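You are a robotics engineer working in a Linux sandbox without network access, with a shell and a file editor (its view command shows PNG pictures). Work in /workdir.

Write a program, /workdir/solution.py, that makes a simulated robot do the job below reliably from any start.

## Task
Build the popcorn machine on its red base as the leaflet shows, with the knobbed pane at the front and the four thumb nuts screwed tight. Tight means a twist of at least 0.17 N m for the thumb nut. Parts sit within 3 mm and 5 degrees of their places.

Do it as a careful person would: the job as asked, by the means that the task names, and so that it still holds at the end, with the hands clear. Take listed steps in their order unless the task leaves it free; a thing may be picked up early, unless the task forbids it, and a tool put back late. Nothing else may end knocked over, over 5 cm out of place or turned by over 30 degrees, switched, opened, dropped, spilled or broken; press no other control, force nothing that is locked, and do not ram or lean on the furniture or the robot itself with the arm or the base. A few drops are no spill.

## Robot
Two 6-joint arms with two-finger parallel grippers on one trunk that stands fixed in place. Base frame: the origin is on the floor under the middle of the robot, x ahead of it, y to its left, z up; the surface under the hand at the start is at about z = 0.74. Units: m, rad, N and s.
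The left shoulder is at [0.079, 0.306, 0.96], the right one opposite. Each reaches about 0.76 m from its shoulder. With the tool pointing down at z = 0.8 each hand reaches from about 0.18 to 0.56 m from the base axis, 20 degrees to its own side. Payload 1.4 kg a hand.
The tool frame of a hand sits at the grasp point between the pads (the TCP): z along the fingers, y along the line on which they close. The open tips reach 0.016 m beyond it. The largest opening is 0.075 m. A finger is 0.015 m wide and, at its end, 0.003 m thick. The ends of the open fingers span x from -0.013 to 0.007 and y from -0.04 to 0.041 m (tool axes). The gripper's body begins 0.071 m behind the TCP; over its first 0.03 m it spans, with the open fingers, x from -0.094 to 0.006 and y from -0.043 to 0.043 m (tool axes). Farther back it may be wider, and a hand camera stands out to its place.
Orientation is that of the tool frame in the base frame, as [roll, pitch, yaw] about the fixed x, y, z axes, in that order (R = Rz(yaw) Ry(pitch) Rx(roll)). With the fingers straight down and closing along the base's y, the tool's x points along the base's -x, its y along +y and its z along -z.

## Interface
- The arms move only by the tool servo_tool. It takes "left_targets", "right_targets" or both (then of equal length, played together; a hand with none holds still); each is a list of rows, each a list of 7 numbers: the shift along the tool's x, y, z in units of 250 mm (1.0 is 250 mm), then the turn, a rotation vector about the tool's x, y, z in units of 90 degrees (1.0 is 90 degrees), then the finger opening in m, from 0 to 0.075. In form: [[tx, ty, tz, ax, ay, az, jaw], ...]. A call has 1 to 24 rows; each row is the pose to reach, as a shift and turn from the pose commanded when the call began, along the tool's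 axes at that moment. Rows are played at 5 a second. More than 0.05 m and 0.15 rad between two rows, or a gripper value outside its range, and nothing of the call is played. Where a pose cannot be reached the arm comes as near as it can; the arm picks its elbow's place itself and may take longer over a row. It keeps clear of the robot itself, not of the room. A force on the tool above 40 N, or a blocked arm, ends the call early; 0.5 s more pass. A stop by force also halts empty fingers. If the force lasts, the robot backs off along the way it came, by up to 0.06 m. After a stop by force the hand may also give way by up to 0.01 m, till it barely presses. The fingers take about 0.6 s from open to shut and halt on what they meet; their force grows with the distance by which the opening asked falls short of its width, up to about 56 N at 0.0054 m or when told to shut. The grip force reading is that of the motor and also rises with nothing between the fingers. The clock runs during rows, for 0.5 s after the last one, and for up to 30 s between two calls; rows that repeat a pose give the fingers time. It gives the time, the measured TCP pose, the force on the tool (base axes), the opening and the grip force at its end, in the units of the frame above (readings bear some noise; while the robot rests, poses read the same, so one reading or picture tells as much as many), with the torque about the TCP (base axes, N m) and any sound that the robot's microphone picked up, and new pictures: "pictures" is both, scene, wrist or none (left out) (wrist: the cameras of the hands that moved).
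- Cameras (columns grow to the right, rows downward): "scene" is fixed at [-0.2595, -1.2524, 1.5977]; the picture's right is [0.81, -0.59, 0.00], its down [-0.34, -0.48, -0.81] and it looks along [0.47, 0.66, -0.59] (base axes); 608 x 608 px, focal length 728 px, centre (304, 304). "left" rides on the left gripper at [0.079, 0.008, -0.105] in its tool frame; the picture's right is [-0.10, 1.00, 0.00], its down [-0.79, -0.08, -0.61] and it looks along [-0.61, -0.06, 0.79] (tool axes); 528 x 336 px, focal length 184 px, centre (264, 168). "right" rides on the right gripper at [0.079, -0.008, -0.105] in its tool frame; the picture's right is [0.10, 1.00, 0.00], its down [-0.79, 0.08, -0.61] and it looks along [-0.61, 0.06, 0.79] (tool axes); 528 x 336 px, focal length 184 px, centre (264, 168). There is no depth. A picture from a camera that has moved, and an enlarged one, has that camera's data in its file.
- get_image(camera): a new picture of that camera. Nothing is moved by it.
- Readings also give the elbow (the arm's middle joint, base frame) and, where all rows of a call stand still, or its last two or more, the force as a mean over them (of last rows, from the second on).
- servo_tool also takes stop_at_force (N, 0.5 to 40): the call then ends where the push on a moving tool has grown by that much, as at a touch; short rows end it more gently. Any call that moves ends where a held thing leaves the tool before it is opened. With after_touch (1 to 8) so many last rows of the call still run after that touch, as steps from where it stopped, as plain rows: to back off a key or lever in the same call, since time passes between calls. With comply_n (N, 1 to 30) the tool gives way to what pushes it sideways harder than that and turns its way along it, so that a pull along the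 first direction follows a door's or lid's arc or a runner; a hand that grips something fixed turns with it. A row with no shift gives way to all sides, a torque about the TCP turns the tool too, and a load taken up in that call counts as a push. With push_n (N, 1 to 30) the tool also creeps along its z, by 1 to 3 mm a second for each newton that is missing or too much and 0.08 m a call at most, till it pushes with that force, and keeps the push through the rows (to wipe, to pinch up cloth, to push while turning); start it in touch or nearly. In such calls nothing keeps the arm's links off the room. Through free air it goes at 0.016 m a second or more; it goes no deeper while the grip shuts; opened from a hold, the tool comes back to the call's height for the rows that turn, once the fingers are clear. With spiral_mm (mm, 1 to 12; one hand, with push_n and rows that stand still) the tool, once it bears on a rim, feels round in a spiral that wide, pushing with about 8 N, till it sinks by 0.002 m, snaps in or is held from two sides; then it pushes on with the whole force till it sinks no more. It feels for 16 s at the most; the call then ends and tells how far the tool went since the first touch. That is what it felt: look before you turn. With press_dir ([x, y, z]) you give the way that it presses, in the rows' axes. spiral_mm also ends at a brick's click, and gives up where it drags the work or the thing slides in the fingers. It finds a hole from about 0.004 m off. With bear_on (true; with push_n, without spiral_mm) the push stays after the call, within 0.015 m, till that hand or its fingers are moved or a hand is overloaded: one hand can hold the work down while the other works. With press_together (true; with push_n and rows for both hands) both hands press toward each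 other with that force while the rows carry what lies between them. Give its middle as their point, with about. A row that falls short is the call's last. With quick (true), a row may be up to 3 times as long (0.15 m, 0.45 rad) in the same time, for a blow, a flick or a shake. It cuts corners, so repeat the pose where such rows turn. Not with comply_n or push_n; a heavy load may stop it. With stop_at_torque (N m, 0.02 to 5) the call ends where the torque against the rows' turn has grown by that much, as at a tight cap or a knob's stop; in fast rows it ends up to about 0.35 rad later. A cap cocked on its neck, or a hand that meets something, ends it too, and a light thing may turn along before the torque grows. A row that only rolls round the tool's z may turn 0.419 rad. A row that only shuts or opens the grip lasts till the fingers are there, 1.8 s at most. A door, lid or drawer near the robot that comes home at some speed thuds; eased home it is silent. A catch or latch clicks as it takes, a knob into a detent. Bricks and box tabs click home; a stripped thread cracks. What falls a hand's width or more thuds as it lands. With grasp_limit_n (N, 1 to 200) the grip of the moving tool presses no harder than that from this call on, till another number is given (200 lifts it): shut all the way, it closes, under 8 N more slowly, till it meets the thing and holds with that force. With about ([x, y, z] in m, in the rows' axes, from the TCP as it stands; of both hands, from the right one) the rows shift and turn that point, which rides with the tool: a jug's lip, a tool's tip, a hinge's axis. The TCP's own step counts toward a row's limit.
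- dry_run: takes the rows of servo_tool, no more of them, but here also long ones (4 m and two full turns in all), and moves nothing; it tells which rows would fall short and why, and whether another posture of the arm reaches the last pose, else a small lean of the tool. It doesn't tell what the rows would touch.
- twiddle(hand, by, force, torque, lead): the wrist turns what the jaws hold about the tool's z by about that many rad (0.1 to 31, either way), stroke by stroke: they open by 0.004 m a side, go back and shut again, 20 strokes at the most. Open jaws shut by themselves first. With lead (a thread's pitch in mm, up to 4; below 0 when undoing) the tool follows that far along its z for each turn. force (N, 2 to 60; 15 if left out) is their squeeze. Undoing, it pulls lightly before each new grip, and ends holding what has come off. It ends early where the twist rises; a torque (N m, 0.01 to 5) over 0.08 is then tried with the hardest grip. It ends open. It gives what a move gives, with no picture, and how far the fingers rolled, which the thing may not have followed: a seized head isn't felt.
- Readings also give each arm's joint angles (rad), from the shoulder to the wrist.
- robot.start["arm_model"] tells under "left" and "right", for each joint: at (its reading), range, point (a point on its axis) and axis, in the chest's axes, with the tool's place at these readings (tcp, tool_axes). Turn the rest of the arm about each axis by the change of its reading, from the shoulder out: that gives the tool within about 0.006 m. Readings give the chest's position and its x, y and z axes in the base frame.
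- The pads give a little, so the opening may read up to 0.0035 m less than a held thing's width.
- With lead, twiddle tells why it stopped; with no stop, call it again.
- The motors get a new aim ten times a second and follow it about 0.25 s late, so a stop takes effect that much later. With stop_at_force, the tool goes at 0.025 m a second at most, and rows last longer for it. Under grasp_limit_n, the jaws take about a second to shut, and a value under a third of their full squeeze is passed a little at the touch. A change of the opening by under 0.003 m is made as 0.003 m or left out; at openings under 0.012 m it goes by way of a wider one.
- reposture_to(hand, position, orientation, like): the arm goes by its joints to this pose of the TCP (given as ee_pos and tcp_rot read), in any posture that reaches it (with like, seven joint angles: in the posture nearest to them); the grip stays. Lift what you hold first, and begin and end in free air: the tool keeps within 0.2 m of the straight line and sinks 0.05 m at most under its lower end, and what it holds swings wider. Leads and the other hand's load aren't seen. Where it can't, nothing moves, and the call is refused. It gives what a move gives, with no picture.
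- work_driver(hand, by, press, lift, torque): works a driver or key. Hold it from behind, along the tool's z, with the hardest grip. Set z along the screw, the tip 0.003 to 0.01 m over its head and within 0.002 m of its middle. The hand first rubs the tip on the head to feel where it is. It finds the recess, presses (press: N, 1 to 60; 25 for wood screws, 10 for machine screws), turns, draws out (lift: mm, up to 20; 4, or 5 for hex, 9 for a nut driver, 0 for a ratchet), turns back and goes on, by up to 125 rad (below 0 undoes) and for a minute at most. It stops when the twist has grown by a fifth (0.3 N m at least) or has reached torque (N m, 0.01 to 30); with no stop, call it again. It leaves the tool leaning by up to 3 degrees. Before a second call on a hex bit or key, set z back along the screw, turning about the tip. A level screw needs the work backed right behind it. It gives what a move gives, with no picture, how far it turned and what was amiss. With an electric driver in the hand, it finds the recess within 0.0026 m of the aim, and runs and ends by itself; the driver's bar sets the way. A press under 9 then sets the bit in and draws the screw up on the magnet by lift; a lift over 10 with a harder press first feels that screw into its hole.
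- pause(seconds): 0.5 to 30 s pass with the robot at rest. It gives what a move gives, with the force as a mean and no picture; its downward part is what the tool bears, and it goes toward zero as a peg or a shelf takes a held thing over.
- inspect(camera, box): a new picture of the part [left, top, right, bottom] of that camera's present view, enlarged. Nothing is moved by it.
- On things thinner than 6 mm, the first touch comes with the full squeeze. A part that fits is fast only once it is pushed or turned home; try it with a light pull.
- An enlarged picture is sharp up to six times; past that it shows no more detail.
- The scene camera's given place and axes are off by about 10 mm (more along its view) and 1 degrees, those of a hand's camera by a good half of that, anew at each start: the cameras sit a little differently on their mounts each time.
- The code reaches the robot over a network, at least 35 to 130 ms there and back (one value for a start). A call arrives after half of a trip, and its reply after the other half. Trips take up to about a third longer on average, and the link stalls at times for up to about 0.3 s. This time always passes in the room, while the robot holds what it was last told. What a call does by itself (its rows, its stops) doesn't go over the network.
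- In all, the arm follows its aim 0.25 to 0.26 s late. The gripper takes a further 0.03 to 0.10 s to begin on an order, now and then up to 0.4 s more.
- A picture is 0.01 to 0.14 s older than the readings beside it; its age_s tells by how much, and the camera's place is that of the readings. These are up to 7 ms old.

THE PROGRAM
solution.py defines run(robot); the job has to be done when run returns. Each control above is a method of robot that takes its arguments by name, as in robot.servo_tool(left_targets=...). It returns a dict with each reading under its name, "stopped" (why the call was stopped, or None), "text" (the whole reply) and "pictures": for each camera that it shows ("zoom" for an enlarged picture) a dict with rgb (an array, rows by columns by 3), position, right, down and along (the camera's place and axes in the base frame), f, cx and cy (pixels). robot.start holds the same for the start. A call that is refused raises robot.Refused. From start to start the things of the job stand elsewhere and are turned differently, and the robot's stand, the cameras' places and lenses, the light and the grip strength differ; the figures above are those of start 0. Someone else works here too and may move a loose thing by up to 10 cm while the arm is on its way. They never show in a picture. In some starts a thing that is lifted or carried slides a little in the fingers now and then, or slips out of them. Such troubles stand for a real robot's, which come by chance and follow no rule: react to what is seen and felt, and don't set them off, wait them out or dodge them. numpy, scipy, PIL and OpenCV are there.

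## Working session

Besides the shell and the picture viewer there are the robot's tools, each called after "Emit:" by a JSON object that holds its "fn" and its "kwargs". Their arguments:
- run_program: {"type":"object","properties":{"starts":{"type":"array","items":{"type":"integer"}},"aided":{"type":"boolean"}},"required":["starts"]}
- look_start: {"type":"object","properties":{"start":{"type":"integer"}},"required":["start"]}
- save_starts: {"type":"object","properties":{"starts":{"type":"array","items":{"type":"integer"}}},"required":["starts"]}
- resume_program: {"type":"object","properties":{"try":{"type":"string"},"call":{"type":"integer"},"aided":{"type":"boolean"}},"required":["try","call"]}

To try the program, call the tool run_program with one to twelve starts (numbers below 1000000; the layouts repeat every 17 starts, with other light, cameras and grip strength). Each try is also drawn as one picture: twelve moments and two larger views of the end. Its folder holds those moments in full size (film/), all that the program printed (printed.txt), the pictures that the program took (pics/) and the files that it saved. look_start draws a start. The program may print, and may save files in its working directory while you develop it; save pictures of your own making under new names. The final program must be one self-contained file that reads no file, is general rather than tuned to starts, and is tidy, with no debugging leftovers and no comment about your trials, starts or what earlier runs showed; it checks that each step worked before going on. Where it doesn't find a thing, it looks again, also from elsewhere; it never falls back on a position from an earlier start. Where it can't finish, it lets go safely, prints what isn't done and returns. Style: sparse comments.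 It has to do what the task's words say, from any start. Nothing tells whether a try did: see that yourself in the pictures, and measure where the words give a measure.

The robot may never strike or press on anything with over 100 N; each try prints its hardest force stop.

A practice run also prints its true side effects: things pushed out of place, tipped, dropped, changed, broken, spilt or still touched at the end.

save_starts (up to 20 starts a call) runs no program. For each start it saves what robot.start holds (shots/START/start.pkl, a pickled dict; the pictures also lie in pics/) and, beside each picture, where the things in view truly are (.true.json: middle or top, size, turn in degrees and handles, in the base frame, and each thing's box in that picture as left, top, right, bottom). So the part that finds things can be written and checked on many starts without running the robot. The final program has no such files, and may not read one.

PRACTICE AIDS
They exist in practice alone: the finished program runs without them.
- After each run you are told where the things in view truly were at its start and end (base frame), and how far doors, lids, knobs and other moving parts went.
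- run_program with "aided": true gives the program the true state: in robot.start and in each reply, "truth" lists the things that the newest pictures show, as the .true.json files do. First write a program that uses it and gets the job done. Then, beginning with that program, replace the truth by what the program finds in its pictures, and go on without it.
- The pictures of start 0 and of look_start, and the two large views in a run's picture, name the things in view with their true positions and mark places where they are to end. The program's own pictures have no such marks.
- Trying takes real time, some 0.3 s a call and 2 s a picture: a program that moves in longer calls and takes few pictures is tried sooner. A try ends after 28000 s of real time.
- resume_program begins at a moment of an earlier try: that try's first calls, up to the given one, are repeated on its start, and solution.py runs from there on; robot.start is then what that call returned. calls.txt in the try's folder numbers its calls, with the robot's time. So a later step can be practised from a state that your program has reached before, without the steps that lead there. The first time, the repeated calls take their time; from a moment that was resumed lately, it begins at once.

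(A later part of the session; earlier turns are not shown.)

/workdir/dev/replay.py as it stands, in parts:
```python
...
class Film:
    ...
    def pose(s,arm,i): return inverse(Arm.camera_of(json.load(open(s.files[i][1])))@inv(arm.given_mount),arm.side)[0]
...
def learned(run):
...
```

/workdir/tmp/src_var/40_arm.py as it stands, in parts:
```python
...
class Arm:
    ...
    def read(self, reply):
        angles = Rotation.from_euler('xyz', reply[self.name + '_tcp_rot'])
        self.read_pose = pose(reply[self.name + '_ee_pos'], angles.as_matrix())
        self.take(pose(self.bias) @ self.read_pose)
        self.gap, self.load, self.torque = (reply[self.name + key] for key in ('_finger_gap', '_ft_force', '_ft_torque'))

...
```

```bash
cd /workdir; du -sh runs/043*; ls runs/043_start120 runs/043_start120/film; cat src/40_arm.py
```

```text
188M	runs/043_start112
250M	runs/043_start113
156M	runs/043_start114
129M	runs/043_start115
116M	runs/043_start116
123M	runs/043_start117
148M	runs/043_start118
183M	runs/043_start119
53M	runs/043_start120
136M	runs/043_start121
134M	runs/043_start122
130M	runs/043_start123
runs/043_start120:
calls.txt
film
film.png
pics
printed.txt
solution.py

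runs/043_start120/film:
00_0s.png
01_24s.png
02_60s.png
03_87s.png
04_124s.png
05_180s.png
06_251s.png
07_315s.png
08_442s.png
09_545s.png
10_715s.png
11_773s.png
# ---------------------------------------------------------------- one arm

OPEN = 0.075
STIFFNESS = np.array([80, 80, 80, 10, 10, 10])
DEADBAND = np.array([5.5, 12, 7.5, 6, 6, 7.5]) * 1e-3
GIVE = np.array([0, 0.8, 1.1, 4, 3.5, 0]) * 1e-3
BEND = np.array([0.08, 0.07, 0.09, 0.04, 0.035, 0.03])
SAG = np.array([10, 45, 35, 80, 80, 50]) * 1e-3
LASH = np.array([1.9, 0, 0, 0, 0, 1.1]) * 1e-3
ARM_BALLS = [(1, (0, 0, z), 0.05) for z in (0, .07, .14, .2, .264)]
ARM_BALLS += [(2, (-.06, 0, z), 0.04) for z in (0, .06, .12, .18, .245)] + [(3, (0, 0, .074), 0.048)]


class Arm:
    """Moves one arm by its joints and keeps the difference between read and true angles."""

    def __init__(self, robot, name):
        self.robot, self.name, self.side = robot, name, 1 if name == 'left' else -1
        self.aim, self.bias = None, np.zeros(3)
        self.read(robot.start)
        self.given_mount = inv(self.read_pose) @ self.camera_of(robot.start['pictures'][name])
        self.mount, self.offset, self.give, self.shift = self.given_mount, np.zeros(6), GIVE, np.zeros(3)
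        self.aim, self.first, self.in_step = self.q, self.q, False
        self.sag = np.zeros(6)
        self.jaw, self.held, self.grey = OPEN, None, np.full(3, 95.0)

    @staticmethod
    def camera_of(data):
        return pose(data['position'], Rotation.from_matrix(np.c_[data['right'], data['down'], data['along']]).as_matrix())

    def read(self, reply):
        angles = Rotation.from_euler('xyz', reply[self.name + '_tcp_rot'])
        self.read_pose = pose(reply[self.name + '_ee_pos'], angles.as_matrix())
        self.take(pose(self.bias) @ self.read_pose)
        self.gap, self.load, self.torque = (reply[self.name + key] for key in ('_finger_gap', '_ft_force', '_ft_torque'))

    def take(self, T):
        self.q = inverse(T, self.side)[0]
        if self.aim is not None:
            lag = self.aim - self.q
            self.q -= LASH * np.tanh(lag / 0.002) + BEND * (lag - lag.clip(-DEADBAND, DEADBAND))

    def error(self, q):
        return self.offset + self.give * weight_torque(q, self.side)

    def pose(self, q=None):
        q = self.q if q is None else q
        return pose(self.shift) @ forward(q + self.error(q), self.side)

    def balls(self, q, jaw):
        """Centres and radii of spheres that fill the arm; the hand's come first."""
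        F, hand = frames(q + self.error(q), self.side), hand_balls(jaw, self.side)
        links = np.stack([apply(F[link], at) for link, at, _ in ARM_BALLS], -2)
        return np.concatenate([apply(F[6], hand[:, :3]), links], -2) + self.shift, np.r_[hand[:, 3], [r for _, _, r in ARM_BALLS]]

    def joints(self, T):
        """The readings at which the tool truly has these poses, and the room left to the limits."""
        q, room = inverse(pose(-self.shift) @ T, self.side)
        q = q - self.error(q)
        return q, np.minimum(room, np.minimum(q - LOW, HIGH - q).min(-1))

    def photo(self, box=None):
        if box is None:
            data = self.robot.get_image(camera=self.name)['pictures'][self.name]
        else:
            data = self.robot.inspect(camera=self.name, box=[float(v) for v in box])['pictures']['zoom']
        T = self.camera_of(data) @ inv(self.given_mount)
        self.bias = (T - self.read_pose)[:3, 3].clip(-0.002, 0.002)
        self.take(T)
        return Picture(data, self)

    def pixels(self, points, q=None):
        """Where points lie in the camera's whole view, and how far ahead of it."""
        lens = self.robot.start['pictures'][self.name]
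        local = apply(inv(self.pose(q) @ self.mount), points)
        return lens['f'] * local[..., :2] / np.maximum(local[..., 2:], MM) + (lens['cx'], lens['cy']), local[..., 2]

    def view_size(self):
        return np.array(self.robot.start['pictures'][self.name]['rgb'].shape[1::-1])

    def close_up(self, points, most=5.0):
        size = self.view_size()
        pixels = self.pixels(points)[0].clip(0, size)
        low, high = pixels.min(0), pixels.max(0)
        span = size * np.clip(((high - low + 16) / size).max(), 1 / most, 1)
        corner = ((low + high - span) / 2).clip(0, size - span)
        return self.photo([*corner, *(corner + span)])

    def resync(self):
        """Give the arm an absolute aim: its rows are relative to the last one, and stray over long moves and stops."""
        q = self.aim.clip(LOW + 0.02, HIGH - 0.02)
        T, s = forward(q, self.side), -self.side
        like = [s * q[0], q[1], 0, q[2], q[3], s * q[4] + PI / 2, s * q[5]]
        try:
            reply = self.robot.reposture_to(hand=self.name, position=T[:3, 3].tolist(), like=[float(a) for a in like],
                                            orientation=Rotation.from_matrix(T[:3, :3]).as_euler('xyz').tolist())
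        except self.robot.Refused:
            return
        self.aim, self.in_step = q, not reply['stopped']
        self.read(reply)

    def rows_between(self, first, last):
        T = forward(np.linspace(first, last, 7), self.side)
        steps = diff(T[1:], T[:-1])
        return 6 * max(norm(steps[:, :3], axis=1).max() / 0.047, norm(steps[:, 3:], axis=1).max() / 0.142)

    def send(self, aims, jaw=None, **options):
        """Play joint aims, a row each; long steps are split. False if the arm did not get through."""
        self.jaw = self.jaw if jaw is None else float(np.clip(jaw, 0, OPEN))
        if not self.in_step:
            self.resync()
        rows = [self.aim]
        for aim in np.clip(aims, LOW + 0.005, HIGH - 0.005):
            rows += list(np.linspace(rows[-1], aim, 2 + int(self.rows_between(rows[-1], aim)))[1:])
        for first in range(1, len(rows), 24):
            batch = np.array(rows[first:first + 24])
            steps = diff(inv(forward(self.aim, self.side)) @ forward(batch, self.side), np.eye(4))
            table = np.c_[steps[:, :3] / 0.25, steps[:, 3:] / (PI / 2), [self.jaw] * len(batch)]
            reply = self.robot.servo_tool(**{self.name + '_targets': table.tolist()}, **options)
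            self.aim = batch[-1]
            self.read(reply)
            through = not reply['stopped'] and not any(key.startswith(self.name + ' hand') for key in reply)
            if not through:
                self.aim, self.in_step = self.q + self.sag, False
            if self.held and self.gap < self.held.kind.least:
                thing, self.held, self.sag = self.held, None, 0 * self.sag
                thing.put(thing.pose())
                thing.dropped = True
                raise Lost(thing)
            if not through:
                return False
        return True

    def glide(self, path, speed=1.0):
        """Follow joint waypoints, easing into and out of each leg."""
        rows, start = [], self.aim
        for goal in np.asarray(path) + self.sag:
            pace = np.r_[0.4, np.ones(int(1.09 * self.rows_between(start, goal) / speed)), 0.4]
            rows += list(start + (np.cumsum(pace) / pace.sum())[:, None] * (goal - start))
            start = goal
        through, self.in_step = self.send(rows + rows[-1:]), False
        return through

    def levers(self, q, at):
        """Joint torques for a unit force along each axis, at a point that rides with the tool."""
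        J = jacobian(q, self.side)
        return J[..., :3] + np.cross(J[..., 3:], (forward(q, self.side)[..., :3, :3] @ at)[..., None, :])

    def steer(self, poses, force=0 * Z, at=0 * Z, **options):
        """Follow tool poses, a row each, leading each joint through its friction and bearing on with the force."""
        path, way, mark, aims = self.joints(np.reshape(poses, (-1, 4, 4)))[0], np.zeros(6), self.q, []
        for q, push in zip(path, np.broadcast_to(force, (len(path), 3))):
            moved = abs(q - mark) > 0.001
            way, mark = np.where(moved, np.sign(q - mark), way), np.where(moved, q, mark)
            aims.append(q + self.sag + way * DEADBAND + self.levers(q, at) @ push / STIFFNESS)
        return self.send(aims, **options)

    def line(self, goal, step=0.012, **options):
        far = diff(goal, self.pose())
        return self.steer(between(self.pose(), goal, 2 + int(max(norm(far[:3]), norm(far[3:]) * 0.2) / step)), **options)

    def reach(self, goal, tolerance=0.002, step=0.012):
        """Go straight to a pose in free air, learning how much the arm sags."""
        sag = self.sag
        for attempt, worst in enumerate((1, 0.018, 0.01, 0.007)):
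            if not self.line(goal, step) or norm(diff(goal, self.pose())[:3]) > worst:
                break
            miss = self.joints(goal)[0] - self.q
            self.sag = (self.sag + miss ** 3 / (miss ** 2 + 0.005 ** 2)).clip(-SAG, SAG)
            if norm(diff(goal, self.pose()) * (1, 1, 1, 0.2, 0.2, 0.2)) < tolerance + 0.004 * (attempt > 1):
                return
        if norm(diff(goal, self.pose()) * (1, 1, 1, 0.2, 0.2, 0.2)) > tolerance + 0.004:
            log('  HELD', diff(goal, self.pose()) * 1000, self.sag * 1000, (self.aim - self.q) * 1000, attempt)
            self.sag = sag
            raise Trouble('the %s arm is held back' % self.name)

    def force(self, at=0 * Z):
        """The force that the tool exerts, from how far the soft joints are held back."""
        weight = 1 / (DEADBAND * STIFFNESS)
        return np.linalg.lstsq(self.levers(self.q, at) * weight[:, None], (self.aim - self.q - self.sag) / DEADBAND, rcond=None)[0]

    def grip(self, jaw, rows=4, **options):
        return self.send([self.aim] * rows, jaw, **options)
```

View /workdir/runs/043_start120/film.png

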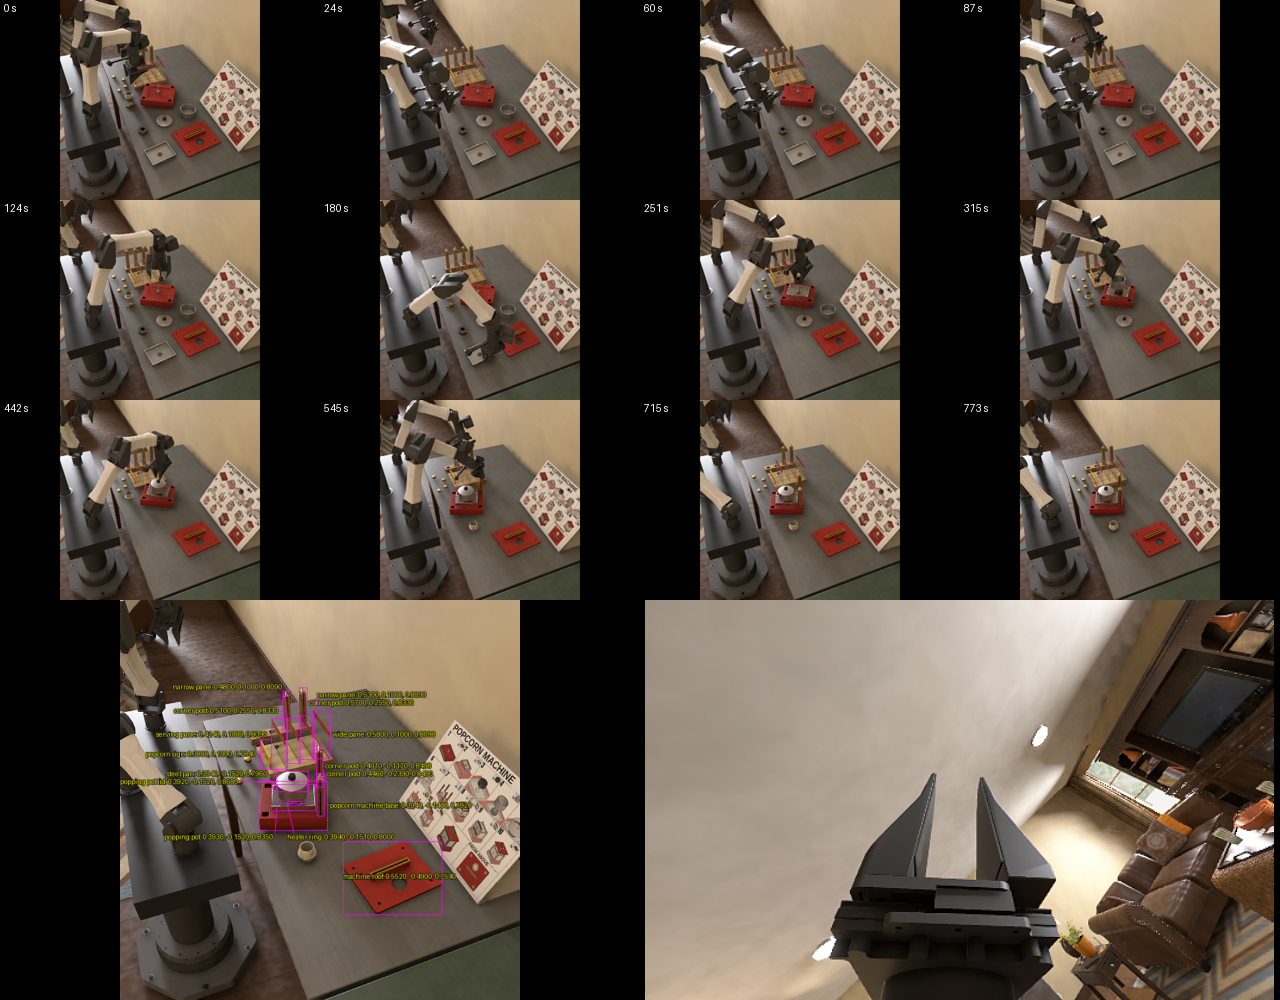

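```bash
cd /workdir && grep -n "" runs/043_start120/calls.txt | sed -n '505,571p' | cut -c1-330; cat dev/replay.py | cut -c1-260; sed -n 120,181p src/10_geometry.py
```

```text
505:505 688.9 s servo_tool
506:506 697.0 s servo_tool
507:507 697.9 s servo_tool
508:508 698.7 s servo_tool
509:509 701.1 s servo_tool
510:510 701.9 s servo_tool
511:511 702.8 s servo_tool
512:512 705.5 s servo_tool
513:513 708.0 s servo_tool
514:514 709.0 s servo_tool
515:515 709.9 s servo_tool
516:516 715.6 s servo_tool
517:517 716.4 s servo_tool
518:518 717.3 s servo_tool
519:519 721.3 s servo_tool
520:520 722.1 s servo_tool
521:521 723.0 s servo_tool
522:522 725.6 s servo_tool
523:523 729.1 s servo_tool
524:524 731.8 s servo_tool
525:525 734.2 s servo_tool
526:526 737.2 s servo_tool
527:527 738.7 s servo_tool
528:528 739.9 s servo_tool
529:529 742.3 s servo_tool
530:530 743.4 s servo_tool
531:531 748.1 s servo_tool
532:532 749.8 s servo_tool
533:533 752.9 s servo_tool
534:534 754.5 s servo_tool
535:535 758.8 s servo_tool
536:536 762.5 s servo_tool
537:537 764.7 s servo_tool
538:538 773.0 s servo_tool
# offline replay of a tidy run's pictures
exec(open('/workdir/dev/fake.py').read())
import json,os
np.set_printoptions(precision=1,suppress=True,linewidth=220)
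class Spy: n=0
VERB=[0];OVER=[]
def log(*a):
    if VERB[0]: print(*a)
def shot(*a): pass
def seen(views,T,prior,score):
    name=next((n for n,k in KINDS.items() if k.shape is views[0][0]),'frame')+'/'+views[0][1].arm.name[0]
    log('     fit',len(OVER),name,'%.2f'%score,'%.2f'%colour_match(views[0],T),diff(T,prior)*1000);OVER.append((name,views,T,prior,score))
def overlay(ks,cols=2,which=2):
    ims=[]
    for k in ks:
        for v in OVER[k][1]:
            im=draw(v,OVER[k][which])[::-1,::-1,::-1].copy();cv2.putText(im,'%d %s %.2f'%(k,OVER[k][0],OVER[k][4]),(3,16),0,.55,(0,255,255),2);ims.append(im)
    ims+=[0*ims[0]]*(-len(ims)%cols);cv2.imwrite('/workdir/tmp/x.png',np.vstack([np.hstack(ims[i:i+cols]) for i in range(0,len(ims),cols)]))
class Film:
    def __init__(s,run):
        s.files=sorted((int(os.path.basename(f).split('_')[0]),f) for f in glob.glob('/workdir/runs/%s/pics/*_zoom.json'%run));s.i=0
    def seek(s,k): s.i=next(i for i,(n,_) in enumerate(s.files) if n>=k)
    def data(s,i):
        f=s.files[i][1];d=json.load(open(f));d['rgb']=cv2.imread(f[:-4]+'png')[...,::-1].copy();return d
    def pose(s,arm,i): return inverse(Arm.camera_of(json.load(open(s.files[i][1])))@inv(arm.given_mount),arm.side)[0]
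    def photo(s,arm):
        d=s.data(s.i);arm.q=s.pose(arm,s.i);s.i+=1;return Picture(d,arm)
def bind(job,film):
    for a in(job.left,job.right):
        a.photo=lambda box=None,a=a:film.photo(a)
        def grip(jaw,rows=4,a=a,**k): a.jaw=a.gap=jaw
        a.grip=grip
    def travel(arm,q): arm.q=q
    job.travel=travel
def learned(run):
    k=int(run.split('start')[-1]);f='/workdir/tmp/cal_%s.pkl'%run;film=Film(run)
    start=pickle.load(open('/workdir/shots/%d/start.pkl'%k,'rb'));job=Job(types.SimpleNamespace(start=start,Refused=KeyError))
    if os.path.exists(f):
        arms,things,rest=pickle.load(open(f,'rb'));vars(job).update(rest)
        for a,d in zip((job.left,job.right),arms): vars(a).update(d)
        for n,T,sh in things:
            if sh is None: job.add(n,T)
            else: S=Shape();vars(S).update(sh);job.things.append(Thing(n,S,T))
        job.base=job.named('base')[0];bind(job,film)
    else:
        bind(job,film);job.learn()
        pickle.dump(([{k:getattr(a,k) for k in('offset','mount','give','shift','grey')} for a in(job.left,job.right)],[(t.name,t.local,None if t.kind else vars(t.shape)) for t in job.things],dict(table=job.table,table_edge=job.table_edge)),open(f,'wb'))
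    return job,film

# ---------------------------------------------------------------- kinematics

AXES = (2, 1, 1, 1, 0, 2)
LINKS = np.array([(0, 0, 0), (20, 0, 0), (0, 0, 264), (-60, 0, 245), (0, 0, 74), (0, 0, 0)]) * MM
TIP = np.array([44, 0, 166.3]) * MM
LOW = np.array([-2.583, -1.536, 0.035, -1.536, -1.536, -2.059])
HIGH = np.array([2.583, 2.059, 3.054, 1.536, 1.536, 2.059])
MASSES = ((1, 1.3, (0, 0, .13)), (2, 1.0, (-.05, 0, .13)), (3, .45, (0, 0, .05)), (5, 1.0, (0, 0, .08)))


def shoulder(side):
    return np.array([0.06, 0.3 * side, 0.96])


def frames(q, side):
    T, out = pose(shoulder(side)), []
    for j in range(6):
        T = T @ pose(LINKS[j], turn(AXES[j], q[..., j]))
        out.append(T)
    return out + [T @ pose(TIP)]


def forward(q, side):
    return frames(q, side)[-1]


def inverse(T, side):
    """Joint angles for tool poses, and how far they stay inside the arm's range."""
    wrist = apply(T, -TIP) - shoulder(side)
    q1 = np.arctan2(wrist[..., 1], wrist[..., 0])
    M = turn(2, -q1) @ T[..., :3, :3]
    q5 = -np.arcsin(np.clip(M[..., 1, 2], -1, 1))
    q6 = np.arctan2(M[..., 1, 0], M[..., 1, 1])
    pitch = np.arctan2(M[..., 0, 2], M[..., 2, 2]) % (2 * PI)
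    r = np.hypot(wrist[..., 0], wrist[..., 1]) - LINKS[1, 0] - LINKS[4, 2] * np.sin(pitch)
    z = wrist[..., 2] - LINKS[4, 2] * np.cos(pitch)
    a, b, d = LINKS[2, 2], norm(LINKS[3]), np.hypot(r, z)
    bend = np.arccos(np.clip((d * d - a * a - b * b) / (2 * a * b), -1, 1))
    q2 = np.arctan2(r, z) - np.arctan2(b * np.sin(bend), a + b * np.cos(bend))
    q3 = bend + np.arctan2(-LINKS[3, 0], LINKS[3, 2])
    q = np.stack([q1, q2, q3, pitch - q2 - q3, q5, q6], -1)
    return q, np.minimum(np.minimum(q - LOW, HIGH - q).min(-1), (a + b - d) * 8)


def jacobian(q, side):
    F = frames(q, side)
    axes = np.stack([F[j][..., :3, AXES[j]] for j in range(6)], -2)
    levers = np.stack([F[6][..., :3, 3] - F[j][..., :3, 3] for j in range(6)], -2)
    return np.concatenate([np.cross(axes, levers), axes], -1)


def weight_torque(q, side):
    F, torque = frames(q, side), np.zeros(q.shape)
    for link, mass, centre in MASSES:
        p = apply(F[link], centre)
        for j in range(link + 1):
            moment = np.cross(p - F[j][..., :3, 3], -9.81 * mass * Z)
            torque[..., j] += (moment * F[j][..., :3, AXES[j]]).sum(-1)
    return torque
```

```bash
cd /workdir && wc -l runs/043_start120/calls.txt; sed -n '455,504p' runs/043_start120/calls.txt | tr '\n' ';'; echo; ls runs/043_start120/pics | tail -12; cat runs/043_start120/pics/$(ls runs/043_start120/pics | grep json | tail -1); cat src/78_assembly.py
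```

```text
538 runs/043_start120/calls.txt
455 608.7 s reposture_to;456 614.1 s servo_tool;457 614.9 s reposture_to;458 615.8 s servo_tool;459 615.9 s inspect;460 617.0 s servo_tool;461 618.6 s servo_tool;462 618.7 s inspect;463 620.5 s servo_tool;464 621.5 s servo_tool;465 623.5 s servo_tool;466 625.0 s servo_tool;467 625.1 s inspect;468 631.0 s servo_tool;469 633.4 s servo_tool;470 635.1 s reposture_to;471 640.5 s servo_tool;472 641.4 s servo_tool;473 641.5 s inspect;474 642.5 s reposture_to;475 643.6 s servo_tool;476 643.7 s inspect;477 643.8 s inspect;478 644.3 s inspect;479 644.4 s inspect;480 646.4 s servo_tool;481 646.4 s inspect;482 646.5 s inspect;483 647.0 s inspect;484 647.0 s inspect;485 648.4 s servo_tool;486 648.5 s inspect;487 648.6 s inspect;488 649.1 s inspect;489 649.1 s inspect;490 651.4 s servo_tool;491 653.6 s servo_tool;492 657.3 s servo_tool;493 660.5 s servo_tool;494 663.7 s servo_tool;495 665.1 s servo_tool;496 666.5 s servo_tool;497 666.5 s inspect;498 666.6 s inspect;499 667.1 s inspect;500 667.2 s inspect;501 668.4 s reposture_to;502 673.9 s servo_tool;503 674.9 s servo_tool;504 683.0 s servo_tool;
535_zoom.json
535_zoom.png
536_zoom.json
536_zoom.png
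544_zoom.json
544_zoom.png
545_zoom.json
545_zoom.png
546_zoom.json
546_zoom.png
547_zoom.json
547_zoom.png
{"position": [0.4624, 0.0863, 0.9817], "right": [0.7178, -0.3707, 0.5895], "down": [-0.6323, 0.0075, 0.7747], "along": [-0.2916, -0.9287, -0.2291], "f": 918.7, "cx": 289.0, "cy": 566.0, "age_s": 0.031}

# ---------------------------------------------------------------- fitting the parts

SLACK = spread_of(0.15, 1.5)
PLACED = spread_of(3, 30)
WOBBLE = {'post': spread_of(0.3, 7.5), 'roof': spread_of((1.2, 1.2, 0.4), (3, 3, 10)), 'stud': spread_of((2, 2, 1), 3)}


def circling(count, turns):
    angles = np.arange(count) * 2 * PI * turns / count
    return np.c_[np.cos(angles), np.sin(angles), 0 * angles] * np.minimum(1, np.arange(count)[::-1, None] / 3)


class Fitting(Moving):
    """Fits the part in the right hand; poses and forces are in the base's frame, points in the part's."""

    def where(self):
        return inv(self.base.pose()) @ self.right.held.pose()

    def tool_for(self, T):
        return self.base.pose() @ T @ inv(self.right.held.local)

    def bear(self, poses, force=0 * Z, at=0 * Z):
        if not self.right.steer(self.tool_for(poses), force @ self.base.pose()[:3, :3].T, apply(self.right.held.local, at)):
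            raise Trouble('the right arm was stopped')

    def lean(self, point):
        """How far the mates stand from their goals near this point."""
        shifts, weights = [0 * Z], [1]
        for mate in [mate for mate in self.mates if mate.name == self.mates[-1].name]:
            near = apply(inv(mate.goal), point).clip(mate.shape.hull.min(0), mate.shape.hull.max(0))
            shifts.append(apply(mate.local, near) - apply(mate.goal, near))
            weights.append((norm(apply(mate.goal, near) - point) + 0.01) ** -4)
        return np.average(shifts, 0, weights) * (1, 1, 0)

    def sight(self, thing, at=0 * Z):
        """Measure the base, a part and its mates with both cameras; the left camera's own error is worked out with them."""
        bodies, focus = [self.base, thing, *self.mates], apply(thing.pose(), at)
        level = upright((*self.base.pose()[:2, 3], self.table + BASE_TOP), yaw_of(self.base.pose()))
        priors, spreads = zip((level, STEADY), in_hand(thing) if self.right.held is thing else (thing.pose(), PLACED),
                              *((level @ (mate.goal if mate.name == 'post' else mate.local), WOBBLE[mate.name]) for mate in self.mates))
        total = np.linalg.inv(block_diag(*spreads, 2 * STEADY))
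        pulls, maps, shown = np.zeros(len(total)), np.eye(len(total)).reshape(len(bodies) + 1, 6, -1), set()
        for k in range(2, len(bodies)):
            maps[k, :, :6] = lever(priors[k][:3, 3] - level[:3, 3])
        watched = bodies[any(mate.name == 'roof' for mate in self.mates):]
        for arm in (self.right, self.left):
            pictures = [arm.close_up(np.concatenate([body.points(0.008) for body in watched])), arm.close_up(around(focus, 0.025))]
            for k in (0, *range(2, len(bodies)), 1):
                body, prior = bodies[k], priors[k]
                if body not in watched or self.blind(arm, body):
                    continue
                depends = maps[k] + lever(prior[:3, 3] - focus) @ maps[-1] * (arm is self.left)
                gain = np.linalg.solve(total, depends.T).T
                expected, spread = nudge(prior, gain @ pulls), spreads[k] / (6 if body in shown else 2) + gain @ depends.T
                found = self.match(self.views(body.shape, pictures, body), expected, spread,
                                   slips(thing) if body is self.right.held and body not in shown else ())
                if found and (body is thing or abs(found[0] - expected)[2, 3] < (0.012 if arm is self.left else 0.008)):
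                    T, _, information, pull = found
                    damped = depends.T @ np.linalg.inv(2 * np.eye(6) + information @ SLACK)
                    total += damped @ information @ depends
                    pulls += damped @ (pull + information @ diff(T, prior))
                    shown.add(body)
        if shown <= {thing} or thing not in shown:
            raise Lost(self.base if shown <= {thing} else thing)
        steps = maps @ np.linalg.solve(total, pulls)
        log('   sight', *(diff(nudge(prior, step), body.pose()) * 1000 for body, prior, step in zip(bodies[:2], priors, steps)), steps[-1] * 1000)
        for body, prior, step in zip(bodies, priors, steps):
            body.put(nudge(prior, step), body.carrier)
        log('   leans', [self.lean(apply(mate.goal, mate.shape.hull[:, 2].max() * Z))[:2] * 1000 for mate in self.mates])

    def hover(self, wanted, at=0 * Z, tolerance=0.002):
        """Bring the held part to a pose, by sight; gives that pose as shifted with the mates."""
        thing = self.right.held
        target = pose(self.lean(apply(wanted, at))) @ wanted
        for _ in range(4):
            self.right.reach(self.tool_for(target), 0.004, 0.008)
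            self.sight(thing, at)
            if not thing.shape.period:
                respin = spun(yaw_of(inv(self.where()) @ wanted))
                thing.local, thing.grip = thing.local @ respin, inv(respin) @ thing.grip
            target = pose(self.lean(apply(wanted, at))) @ wanted
            miss = diff(self.where() @ pose(at), target @ pose(at))
            log('hover', miss * 1000)
            miss = norm(miss * (1, 1, 0.5, 0.05, 0.05, 0.05))
            if miss < tolerance:
                break
        if miss > 2 * tolerance:
            raise Trouble('the %s could not be held over its place' % thing.name)
        return target

    def approach(self, rim, depth):
        """Hold the part over its seat, with the left camera watching its foot."""
        arm, thing = self.right, self.right.held
        self.rest(self.left)
        height = next((h for h in (0.055, 0.04) if thing.kind.passable and np.isfinite(self.awkwardness(up(h) @ rim))), 0.025)
        self.travel(arm, arm.joints(self.tool_for(up(height) @ rim))[0])
        watched = apply(self.base.pose() @ up(0.003) @ rim, thing.foot())
        tools = self.tool_for(up(np.array([0, -depth / 2, -depth])) @ rim)
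        self.view(self.left, thing, watched, 0.2, unit(watched.mean(0) - (arm.pose() @ arm.mount)[:3, 3]),
                  arm.joints(np.r_[tools, tools[2:] @ up(-0.035)])[0])
        if thing.kind.passable:
            self.sight(thing)
        self.check_hold(arm)
        self.hover(up(0.015) @ rim, tolerance=0.005)

    def awkwardness(self, T):
        tools = self.tool_for(T)[None, None]
        return (self.effort(self.right, tools) + self.crowding(self.right, tools, self.right.gap, [self.right.held]))[0]

    def tuck(self, rim, attempt):
        """Start a square foot in its socket: lean it, dip the low corner in, slide that home and straighten up."""
        side = self.right.held.grip[:3, 1]
        corners = [0.01 * (i * np.cross(side, Z) + j * side) for i, j in CORNERS]
        leanings = [rim @ about(corner, np.cross(Z, unit(corner)) * 0.14) for corner in corners]
        (usable,) = cheapest(np.array([self.awkwardness(T) for T in leanings]) + 0.3 * (CORNERS[:, 0] < 0), 3)
        if not len(usable):
            raise Trouble('there is no room to lean the post')
        corner, leaning = corners[usable[attempt % len(usable)]], leanings[usable[attempt % len(usable)]]
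        toward = rim[:3, :3] @ unit(corner)
        short = pose(-0.004 * toward) @ leaning
        self.hover(up(0.003) @ short, corner)
        self.bear(between(up(0.003) @ short, up(-0.002) @ short, 6), np.linspace(0, -1.5, 6)[:, None] * Z, corner)
        log('  landed', (apply(self.where(), corner) - apply(rim, corner)) * 1000, toward, self.right.force())
        self.bear(between(up(-0.002) @ short, up(-0.003) @ leaning, 8), np.linspace(0.2, 1.5, 8)[:, None] * toward - 1.5 * Z, corner)
        log('  slid', (apply(self.where(), corner) - apply(rim, corner)) * 1000)
        twist = spun(0.025 * circling(16, 4)[:, 0])
        self.bear(between(up(-0.003) @ leaning, up(-0.006) @ rim, 16) @ twist, np.linspace(1.2, 0.3, 16)[:, None] * toward - 2 * Z, corner)
        log('  straight', diff(self.where(), rim) * 1000)
        return norm(diff(self.where(), rim)[:2]) < 0.004

    def catch(self, T, corner, way, bias=0 * Z):
        """Lower a corner into its groove; if it lands beside it, push it across till it drops in."""
        spot, along, stray = apply(T, corner), np.cross(way, Z), 0.0
        self.bear(between(self.where(), up(-0.004) @ T, 6), np.linspace(0, 1, 6)[:, None] * bias, corner)
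        if (apply(self.where(), corner) - spot) @ way > 0.003:
            way = -way
        for push in np.arange(0, 3.1, 0.3):
            moved = apply(self.where(), corner) - spot
            log('  catch', round(push, 1), round(moved @ way * 1000, 1), moved * 1000, self.right.force())
            if moved[2] < -0.0035 or moved @ way > 0.008:
                return abs(moved @ way) < 0.008
            stray = np.clip(stray + 0.6 * moved @ along, -0.003, 0.003)
            aim = (moved @ way + 0.001) * way - stray * along + (min(moved[2], 0.001) - 0.003) * Z
            self.bear([pose(aim) @ T] * 2, bias + push * way - 1.2 * Z, corner)
        return False

    def lodge(self, T, corner, along, across):
        """Press a pane's end against its post and work it from side to side; True if it has gone home in the groove."""
        sway = circling(18, 2)[:, 1:2] * across
        self.bear(pose(0.0035 * sway + 0.002 * along) @ between(self.where(), T, 18), 0.5 * along + 0.4 * sway, corner)
        moved = apply(self.where(), corner) - apply(T, corner)
        log('  lodged', round(moved @ along * 1000, 1), round(moved @ across * 1000, 1), round(moved[2] * 1000, 1))
        return moved @ along > -0.0005 and abs(moved @ across) < 0.006

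    def slot(self, rim, attempt):
        """Start a plate in its grooves: first the end under the hand, with the other lifted clear of its stud, then that."""
        plate, way = self.right.held, (-1) ** attempt
        half = plate.shape.hull[:, 0].max()
        rigid, side = plate.name == 'sign', np.sign(plate.grip[0, 3] - 0.02 * plate.grip[0, 2])
        end, tilt = min(itertools.product((1, -1), (0.12,) if rigid else (0.2, 0.16)),
                        key=lambda lean: self.awkwardness(rim @ about(lean[0] * half * X, lean[0] * lean[1] * Y)) - 0.4 * lean[0] * side - 9 * lean[1])
        first, along, across, inset = end * half * X, end * rim[:3, 0], way * rim[:3, 1], 0.002 if rigid else 0.0008
        short, dip = MM * np.array((5, (5, 3, 2.5, 4)[attempt]) if rigid else ((1.5, 4.5, 0.8, 6.5)[attempt], 8))
        start = pose(0.003 * Z - inset * across - short * along) @ rim @ about(first, tilt * end * Y)
        log('  slot', end, tilt, way)
        if not self.catch(up(-0.003) @ self.hover(start, first), first, across):
            return False
        raised = about(first, 0.0015 / half * end * Y)
        dipped = rim @ about(-first, dip / (2 * half) * end * Y) @ about(first, inset / (2 * half) * way * end * Z) @ raised
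        if not rigid and not self.lodge(dipped, first, along, across):
            return False
        over = self.hover(pose((0.0017 if rigid else 0.0007) * along) @ dipped, -first, 0.003 if rigid else 0.002)
        log('  second', (apply(self.where(), -first) - apply(over, -first)) * 1000, (apply(self.where(), first) - apply(rim, first)) * 1000, along, across)
        return self.catch(over @ inv(raised), -first, across, 0.8 * rigid * along)

    def above(self, T):
        """How far the highest corner of the held part still is above where it would be at T."""
        hull = self.right.held.shape.hull
        return (apply(self.where(), hull) - apply(T, hull))[:, 2].max()

    def settle(self, T, deep):
        """Land the held part at T and circle ever wider, bearing lightly, till all of it has dropped this deep."""
        self.bear(between(self.where(), up(-deep - 0.0015) @ T, 5))
        for radius in (3, 4, 5, 6, 7):
            log('  settle', radius, round(-self.above(T) * 1000, 1), diff(self.where(), T) * 1000, self.right.force())
            if self.above(T) < -deep:
                break
            T = pose((self.where() - T)[:3, 3] * (0.3, 0.3, 0)) @ T
            rounds = radius * MM * circling(16, 1.75) + (min(self.above(T), 0) - 0.0003 * radius) * Z
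            self.bear(pose(rounds) @ T @ spun(0.015 * circling(16, 4)[:, 0]), -2 * Z)
        return self.above(T) < -deep

    def sink(self, goal, sway):
        """Lower the held part to its goal by stages, circling where it sticks; True once it is there."""
        stalls = 0
        for _ in range(16):
            strength, low = min(0.3 + 0.35 * stalls, 1), max(self.above(goal) - (0.015 if stalls else 0.03), 0)
            heights = np.r_[np.linspace(self.where()[2, 3] - goal[2, 3], low, 6)[1:], [low] * 8 * bool(stalls or not low)]
            rounds = circling(len(heights), len(heights) / 6)
            self.bear(up(heights) @ goal @ spun(0.02 * strength * rounds[:, 0]), rounds * sway * strength - (2 + 2 * strength) * Z)
            log('  sunk', stalls, diff(self.where(), goal) * 1000)
            if stalls > (self.right.held.name == 'pan') and self.where()[2, 3] - goal[2, 3] < (0.0038 if self.mates else 0.002):
                foot = self.right.held.foot()
                return norm((apply(self.where(), foot) - apply(goal, foot))[:, :2], axis=1).max() < 0.008
            stalls = stalls + 1 if not low or self.above(goal) > low + 0.006 else 0
            if stalls == 4:
                break
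        return False
```

Emit:
{"fn": "save_starts", "kwargs": {"starts": [112,113,114,115,117,119,120]}}

```text
shots/112: start.pkl, pics/000_scene.true.json, pics/000_right.true.json, pics/000_left.true.json
shots/113: start.pkl, pics/000_scene.true.json, pics/000_right.true.json, pics/000_left.true.json
shots/114: start.pkl, pics/000_scene.true.json, pics/000_right.true.json, pics/000_left.true.json
shots/115: start.pkl, pics/000_scene.true.json, pics/000_right.true.json, pics/000_left.true.json
shots/117: start.pkl, pics/000_scene.true.json, pics/000_right.true.json, pics/000_left.true.json
shots/119: start.pkl, pics/000_scene.true.json, pics/000_right.true.json, pics/000_left.true.json
shots/120: start.pkl, pics/000_scene.true.json, pics/000_right.true.json, pics/000_left.true.json
```

```bash
cd /workdir && sed -i 's/dict(table=job.table,table_edge=job.table_edge)/dict(table=job.table,table_edge=job.table_edge,table_side=job.table_side)/' dev/replay.py && cat > dev/t94.py <<'E'
exec(open('/workdir/dev/replay.py').read())
for run in sys.argv[1:]:
    job,film=learned(run);print(run,[(t.name,(t.pose()[:2,3]*1000).round().tolist()) for t in job.things if t.name in('base','nut','cup','leaflet','post rack')])
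    print([k for k in job.left.robot.start],job.left.robot.start['right_joint angles'],job.right.first)
E
(OMP_NUM_THREADS=1 python dev/t94.py 043_start120 043_start115 > tmp/a.txt 2>&1 &); OMP_NUM_THREADS=1 python dev/t94.py 043_start112 043_start113; sleep 5; cat tmp/a.txt
```

```text
043_start112 [('base', [475.0, -118.0]), ('post rack', [481.0, 257.0]), ('cup', [324.0, -149.0]), ('nut', [301.0, 71.0]), ('nut', [313.0, -14.0]), ('nut', [291.0, 143.0]), ('nut', [307.0, 218.0]), ('leaflet', [700.0, -434.0])]
['stopped', 'text', 'time', 'left_ee_pos', 'left_tcp_rot', 'left_ft_force', 'left_ft_torque', 'left_finger_gap', 'left_grip_force', 'left_joint angles', 'left_elbow', 'right_ee_pos', 'right_tcp_rot', 'right_ft_force', 'right_ft_torque', 'right_finger_gap', 'right_grip_force', 'right_joint angles', 'right_elbow', 'chest position', 'chest axes', 'pictures', 'arm_model'] [0.457, 0.129, 0.0, 1.703, 1.302, 1.562, 0.456] [ 0.5  0.1  1.7  1.3 -0.   0.5]
043_start113 [('base', [518.0, -102.0]), ('post rack', [531.0, 262.0]), ('cup', [338.0, -69.0]), ('nut', [356.0, 75.0]), ('nut', [340.0, 2.0]), ('nut', [369.0, 145.0]), ('nut', [372.0, 217.0]), ('leaflet', [735.0, -393.0])]
['stopped', 'text', 'time', 'left_ee_pos', 'left_tcp_rot', 'left_ft_force', 'left_ft_torque', 'left_finger_gap', 'left_grip_force', 'left_joint angles', 'left_elbow', 'right_ee_pos', 'right_tcp_rot', 'right_ft_force', 'right_ft_torque', 'right_finger_gap', 'right_grip_force', 'right_joint angles', 'right_elbow', 'chest position', 'chest axes', 'pictures', 'arm_model'] [0.468, 0.155, 0.0, 1.541, 1.436, 1.562, 0.469] [ 0.5  0.2  1.5  1.4 -0.   0.5]
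043_start120 [('base', [482.0, -117.0]), ('post rack', [480.0, 257.0]), ('cup', [308.0, -46.0]), ('nut', [265.0, 43.0]), ('nut', [316.0, 66.0]), ('nut', [324.0, 148.0]), ('nut', [270.0, 202.0]), ('leaflet', [703.0, -439.0])]
['stopped', 'text', 'time', 'left_ee_pos', 'left_tcp_rot', 'left_ft_force', 'left_ft_torque', 'left_finger_gap', 'left_grip_force', 'left_joint angles', 'left_elbow', 'right_ee_pos', 'right_tcp_rot', 'right_ft_force', 'right_ft_torque', 'right_finger_gap', 'right_grip_force', 'right_joint angles', 'right_elbow', 'chest position', 'chest axes', 'pictures', 'arm_model'] [0.48, 0.169, 0.0, 1.655, 1.314, 1.564, 0.48] [ 0.5  0.2  1.7  1.3 -0.   0.5]
043_start115 [('base', [545.0, -98.0]), ('post rack', [478.0, 252.0]), ('cup', [306.0, -66.0]), ('nut', [287.0, 88.0]), ('nut', [303.0, 161.0]), ('nut', [311.0, 210.0]), ('nut', [372.0, -58.0]), ('leaflet', [706.0, -452.0])]
['stopped', 'text', 'time', 'left_ee_pos', 'left_tcp_rot', 'left_ft_force', 'left_ft_torque', 'left_finger_gap', 'left_grip_force', 'left_joint angles', 'left_elbow', 'right_ee_pos', 'right_tcp_rot', 'right_ft_force', 'right_ft_torque', 'right_finger_gap', 'right_grip_force', 'right_joint angles', 'right_elbow', 'chest position', 'chest axes', 'pictures', 'arm_model'] [0.258, 0.201, 0.0, 1.616, 1.321, 1.56, 0.258] [ 0.3  0.2  1.6  1.3 -0.   0.3]
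```

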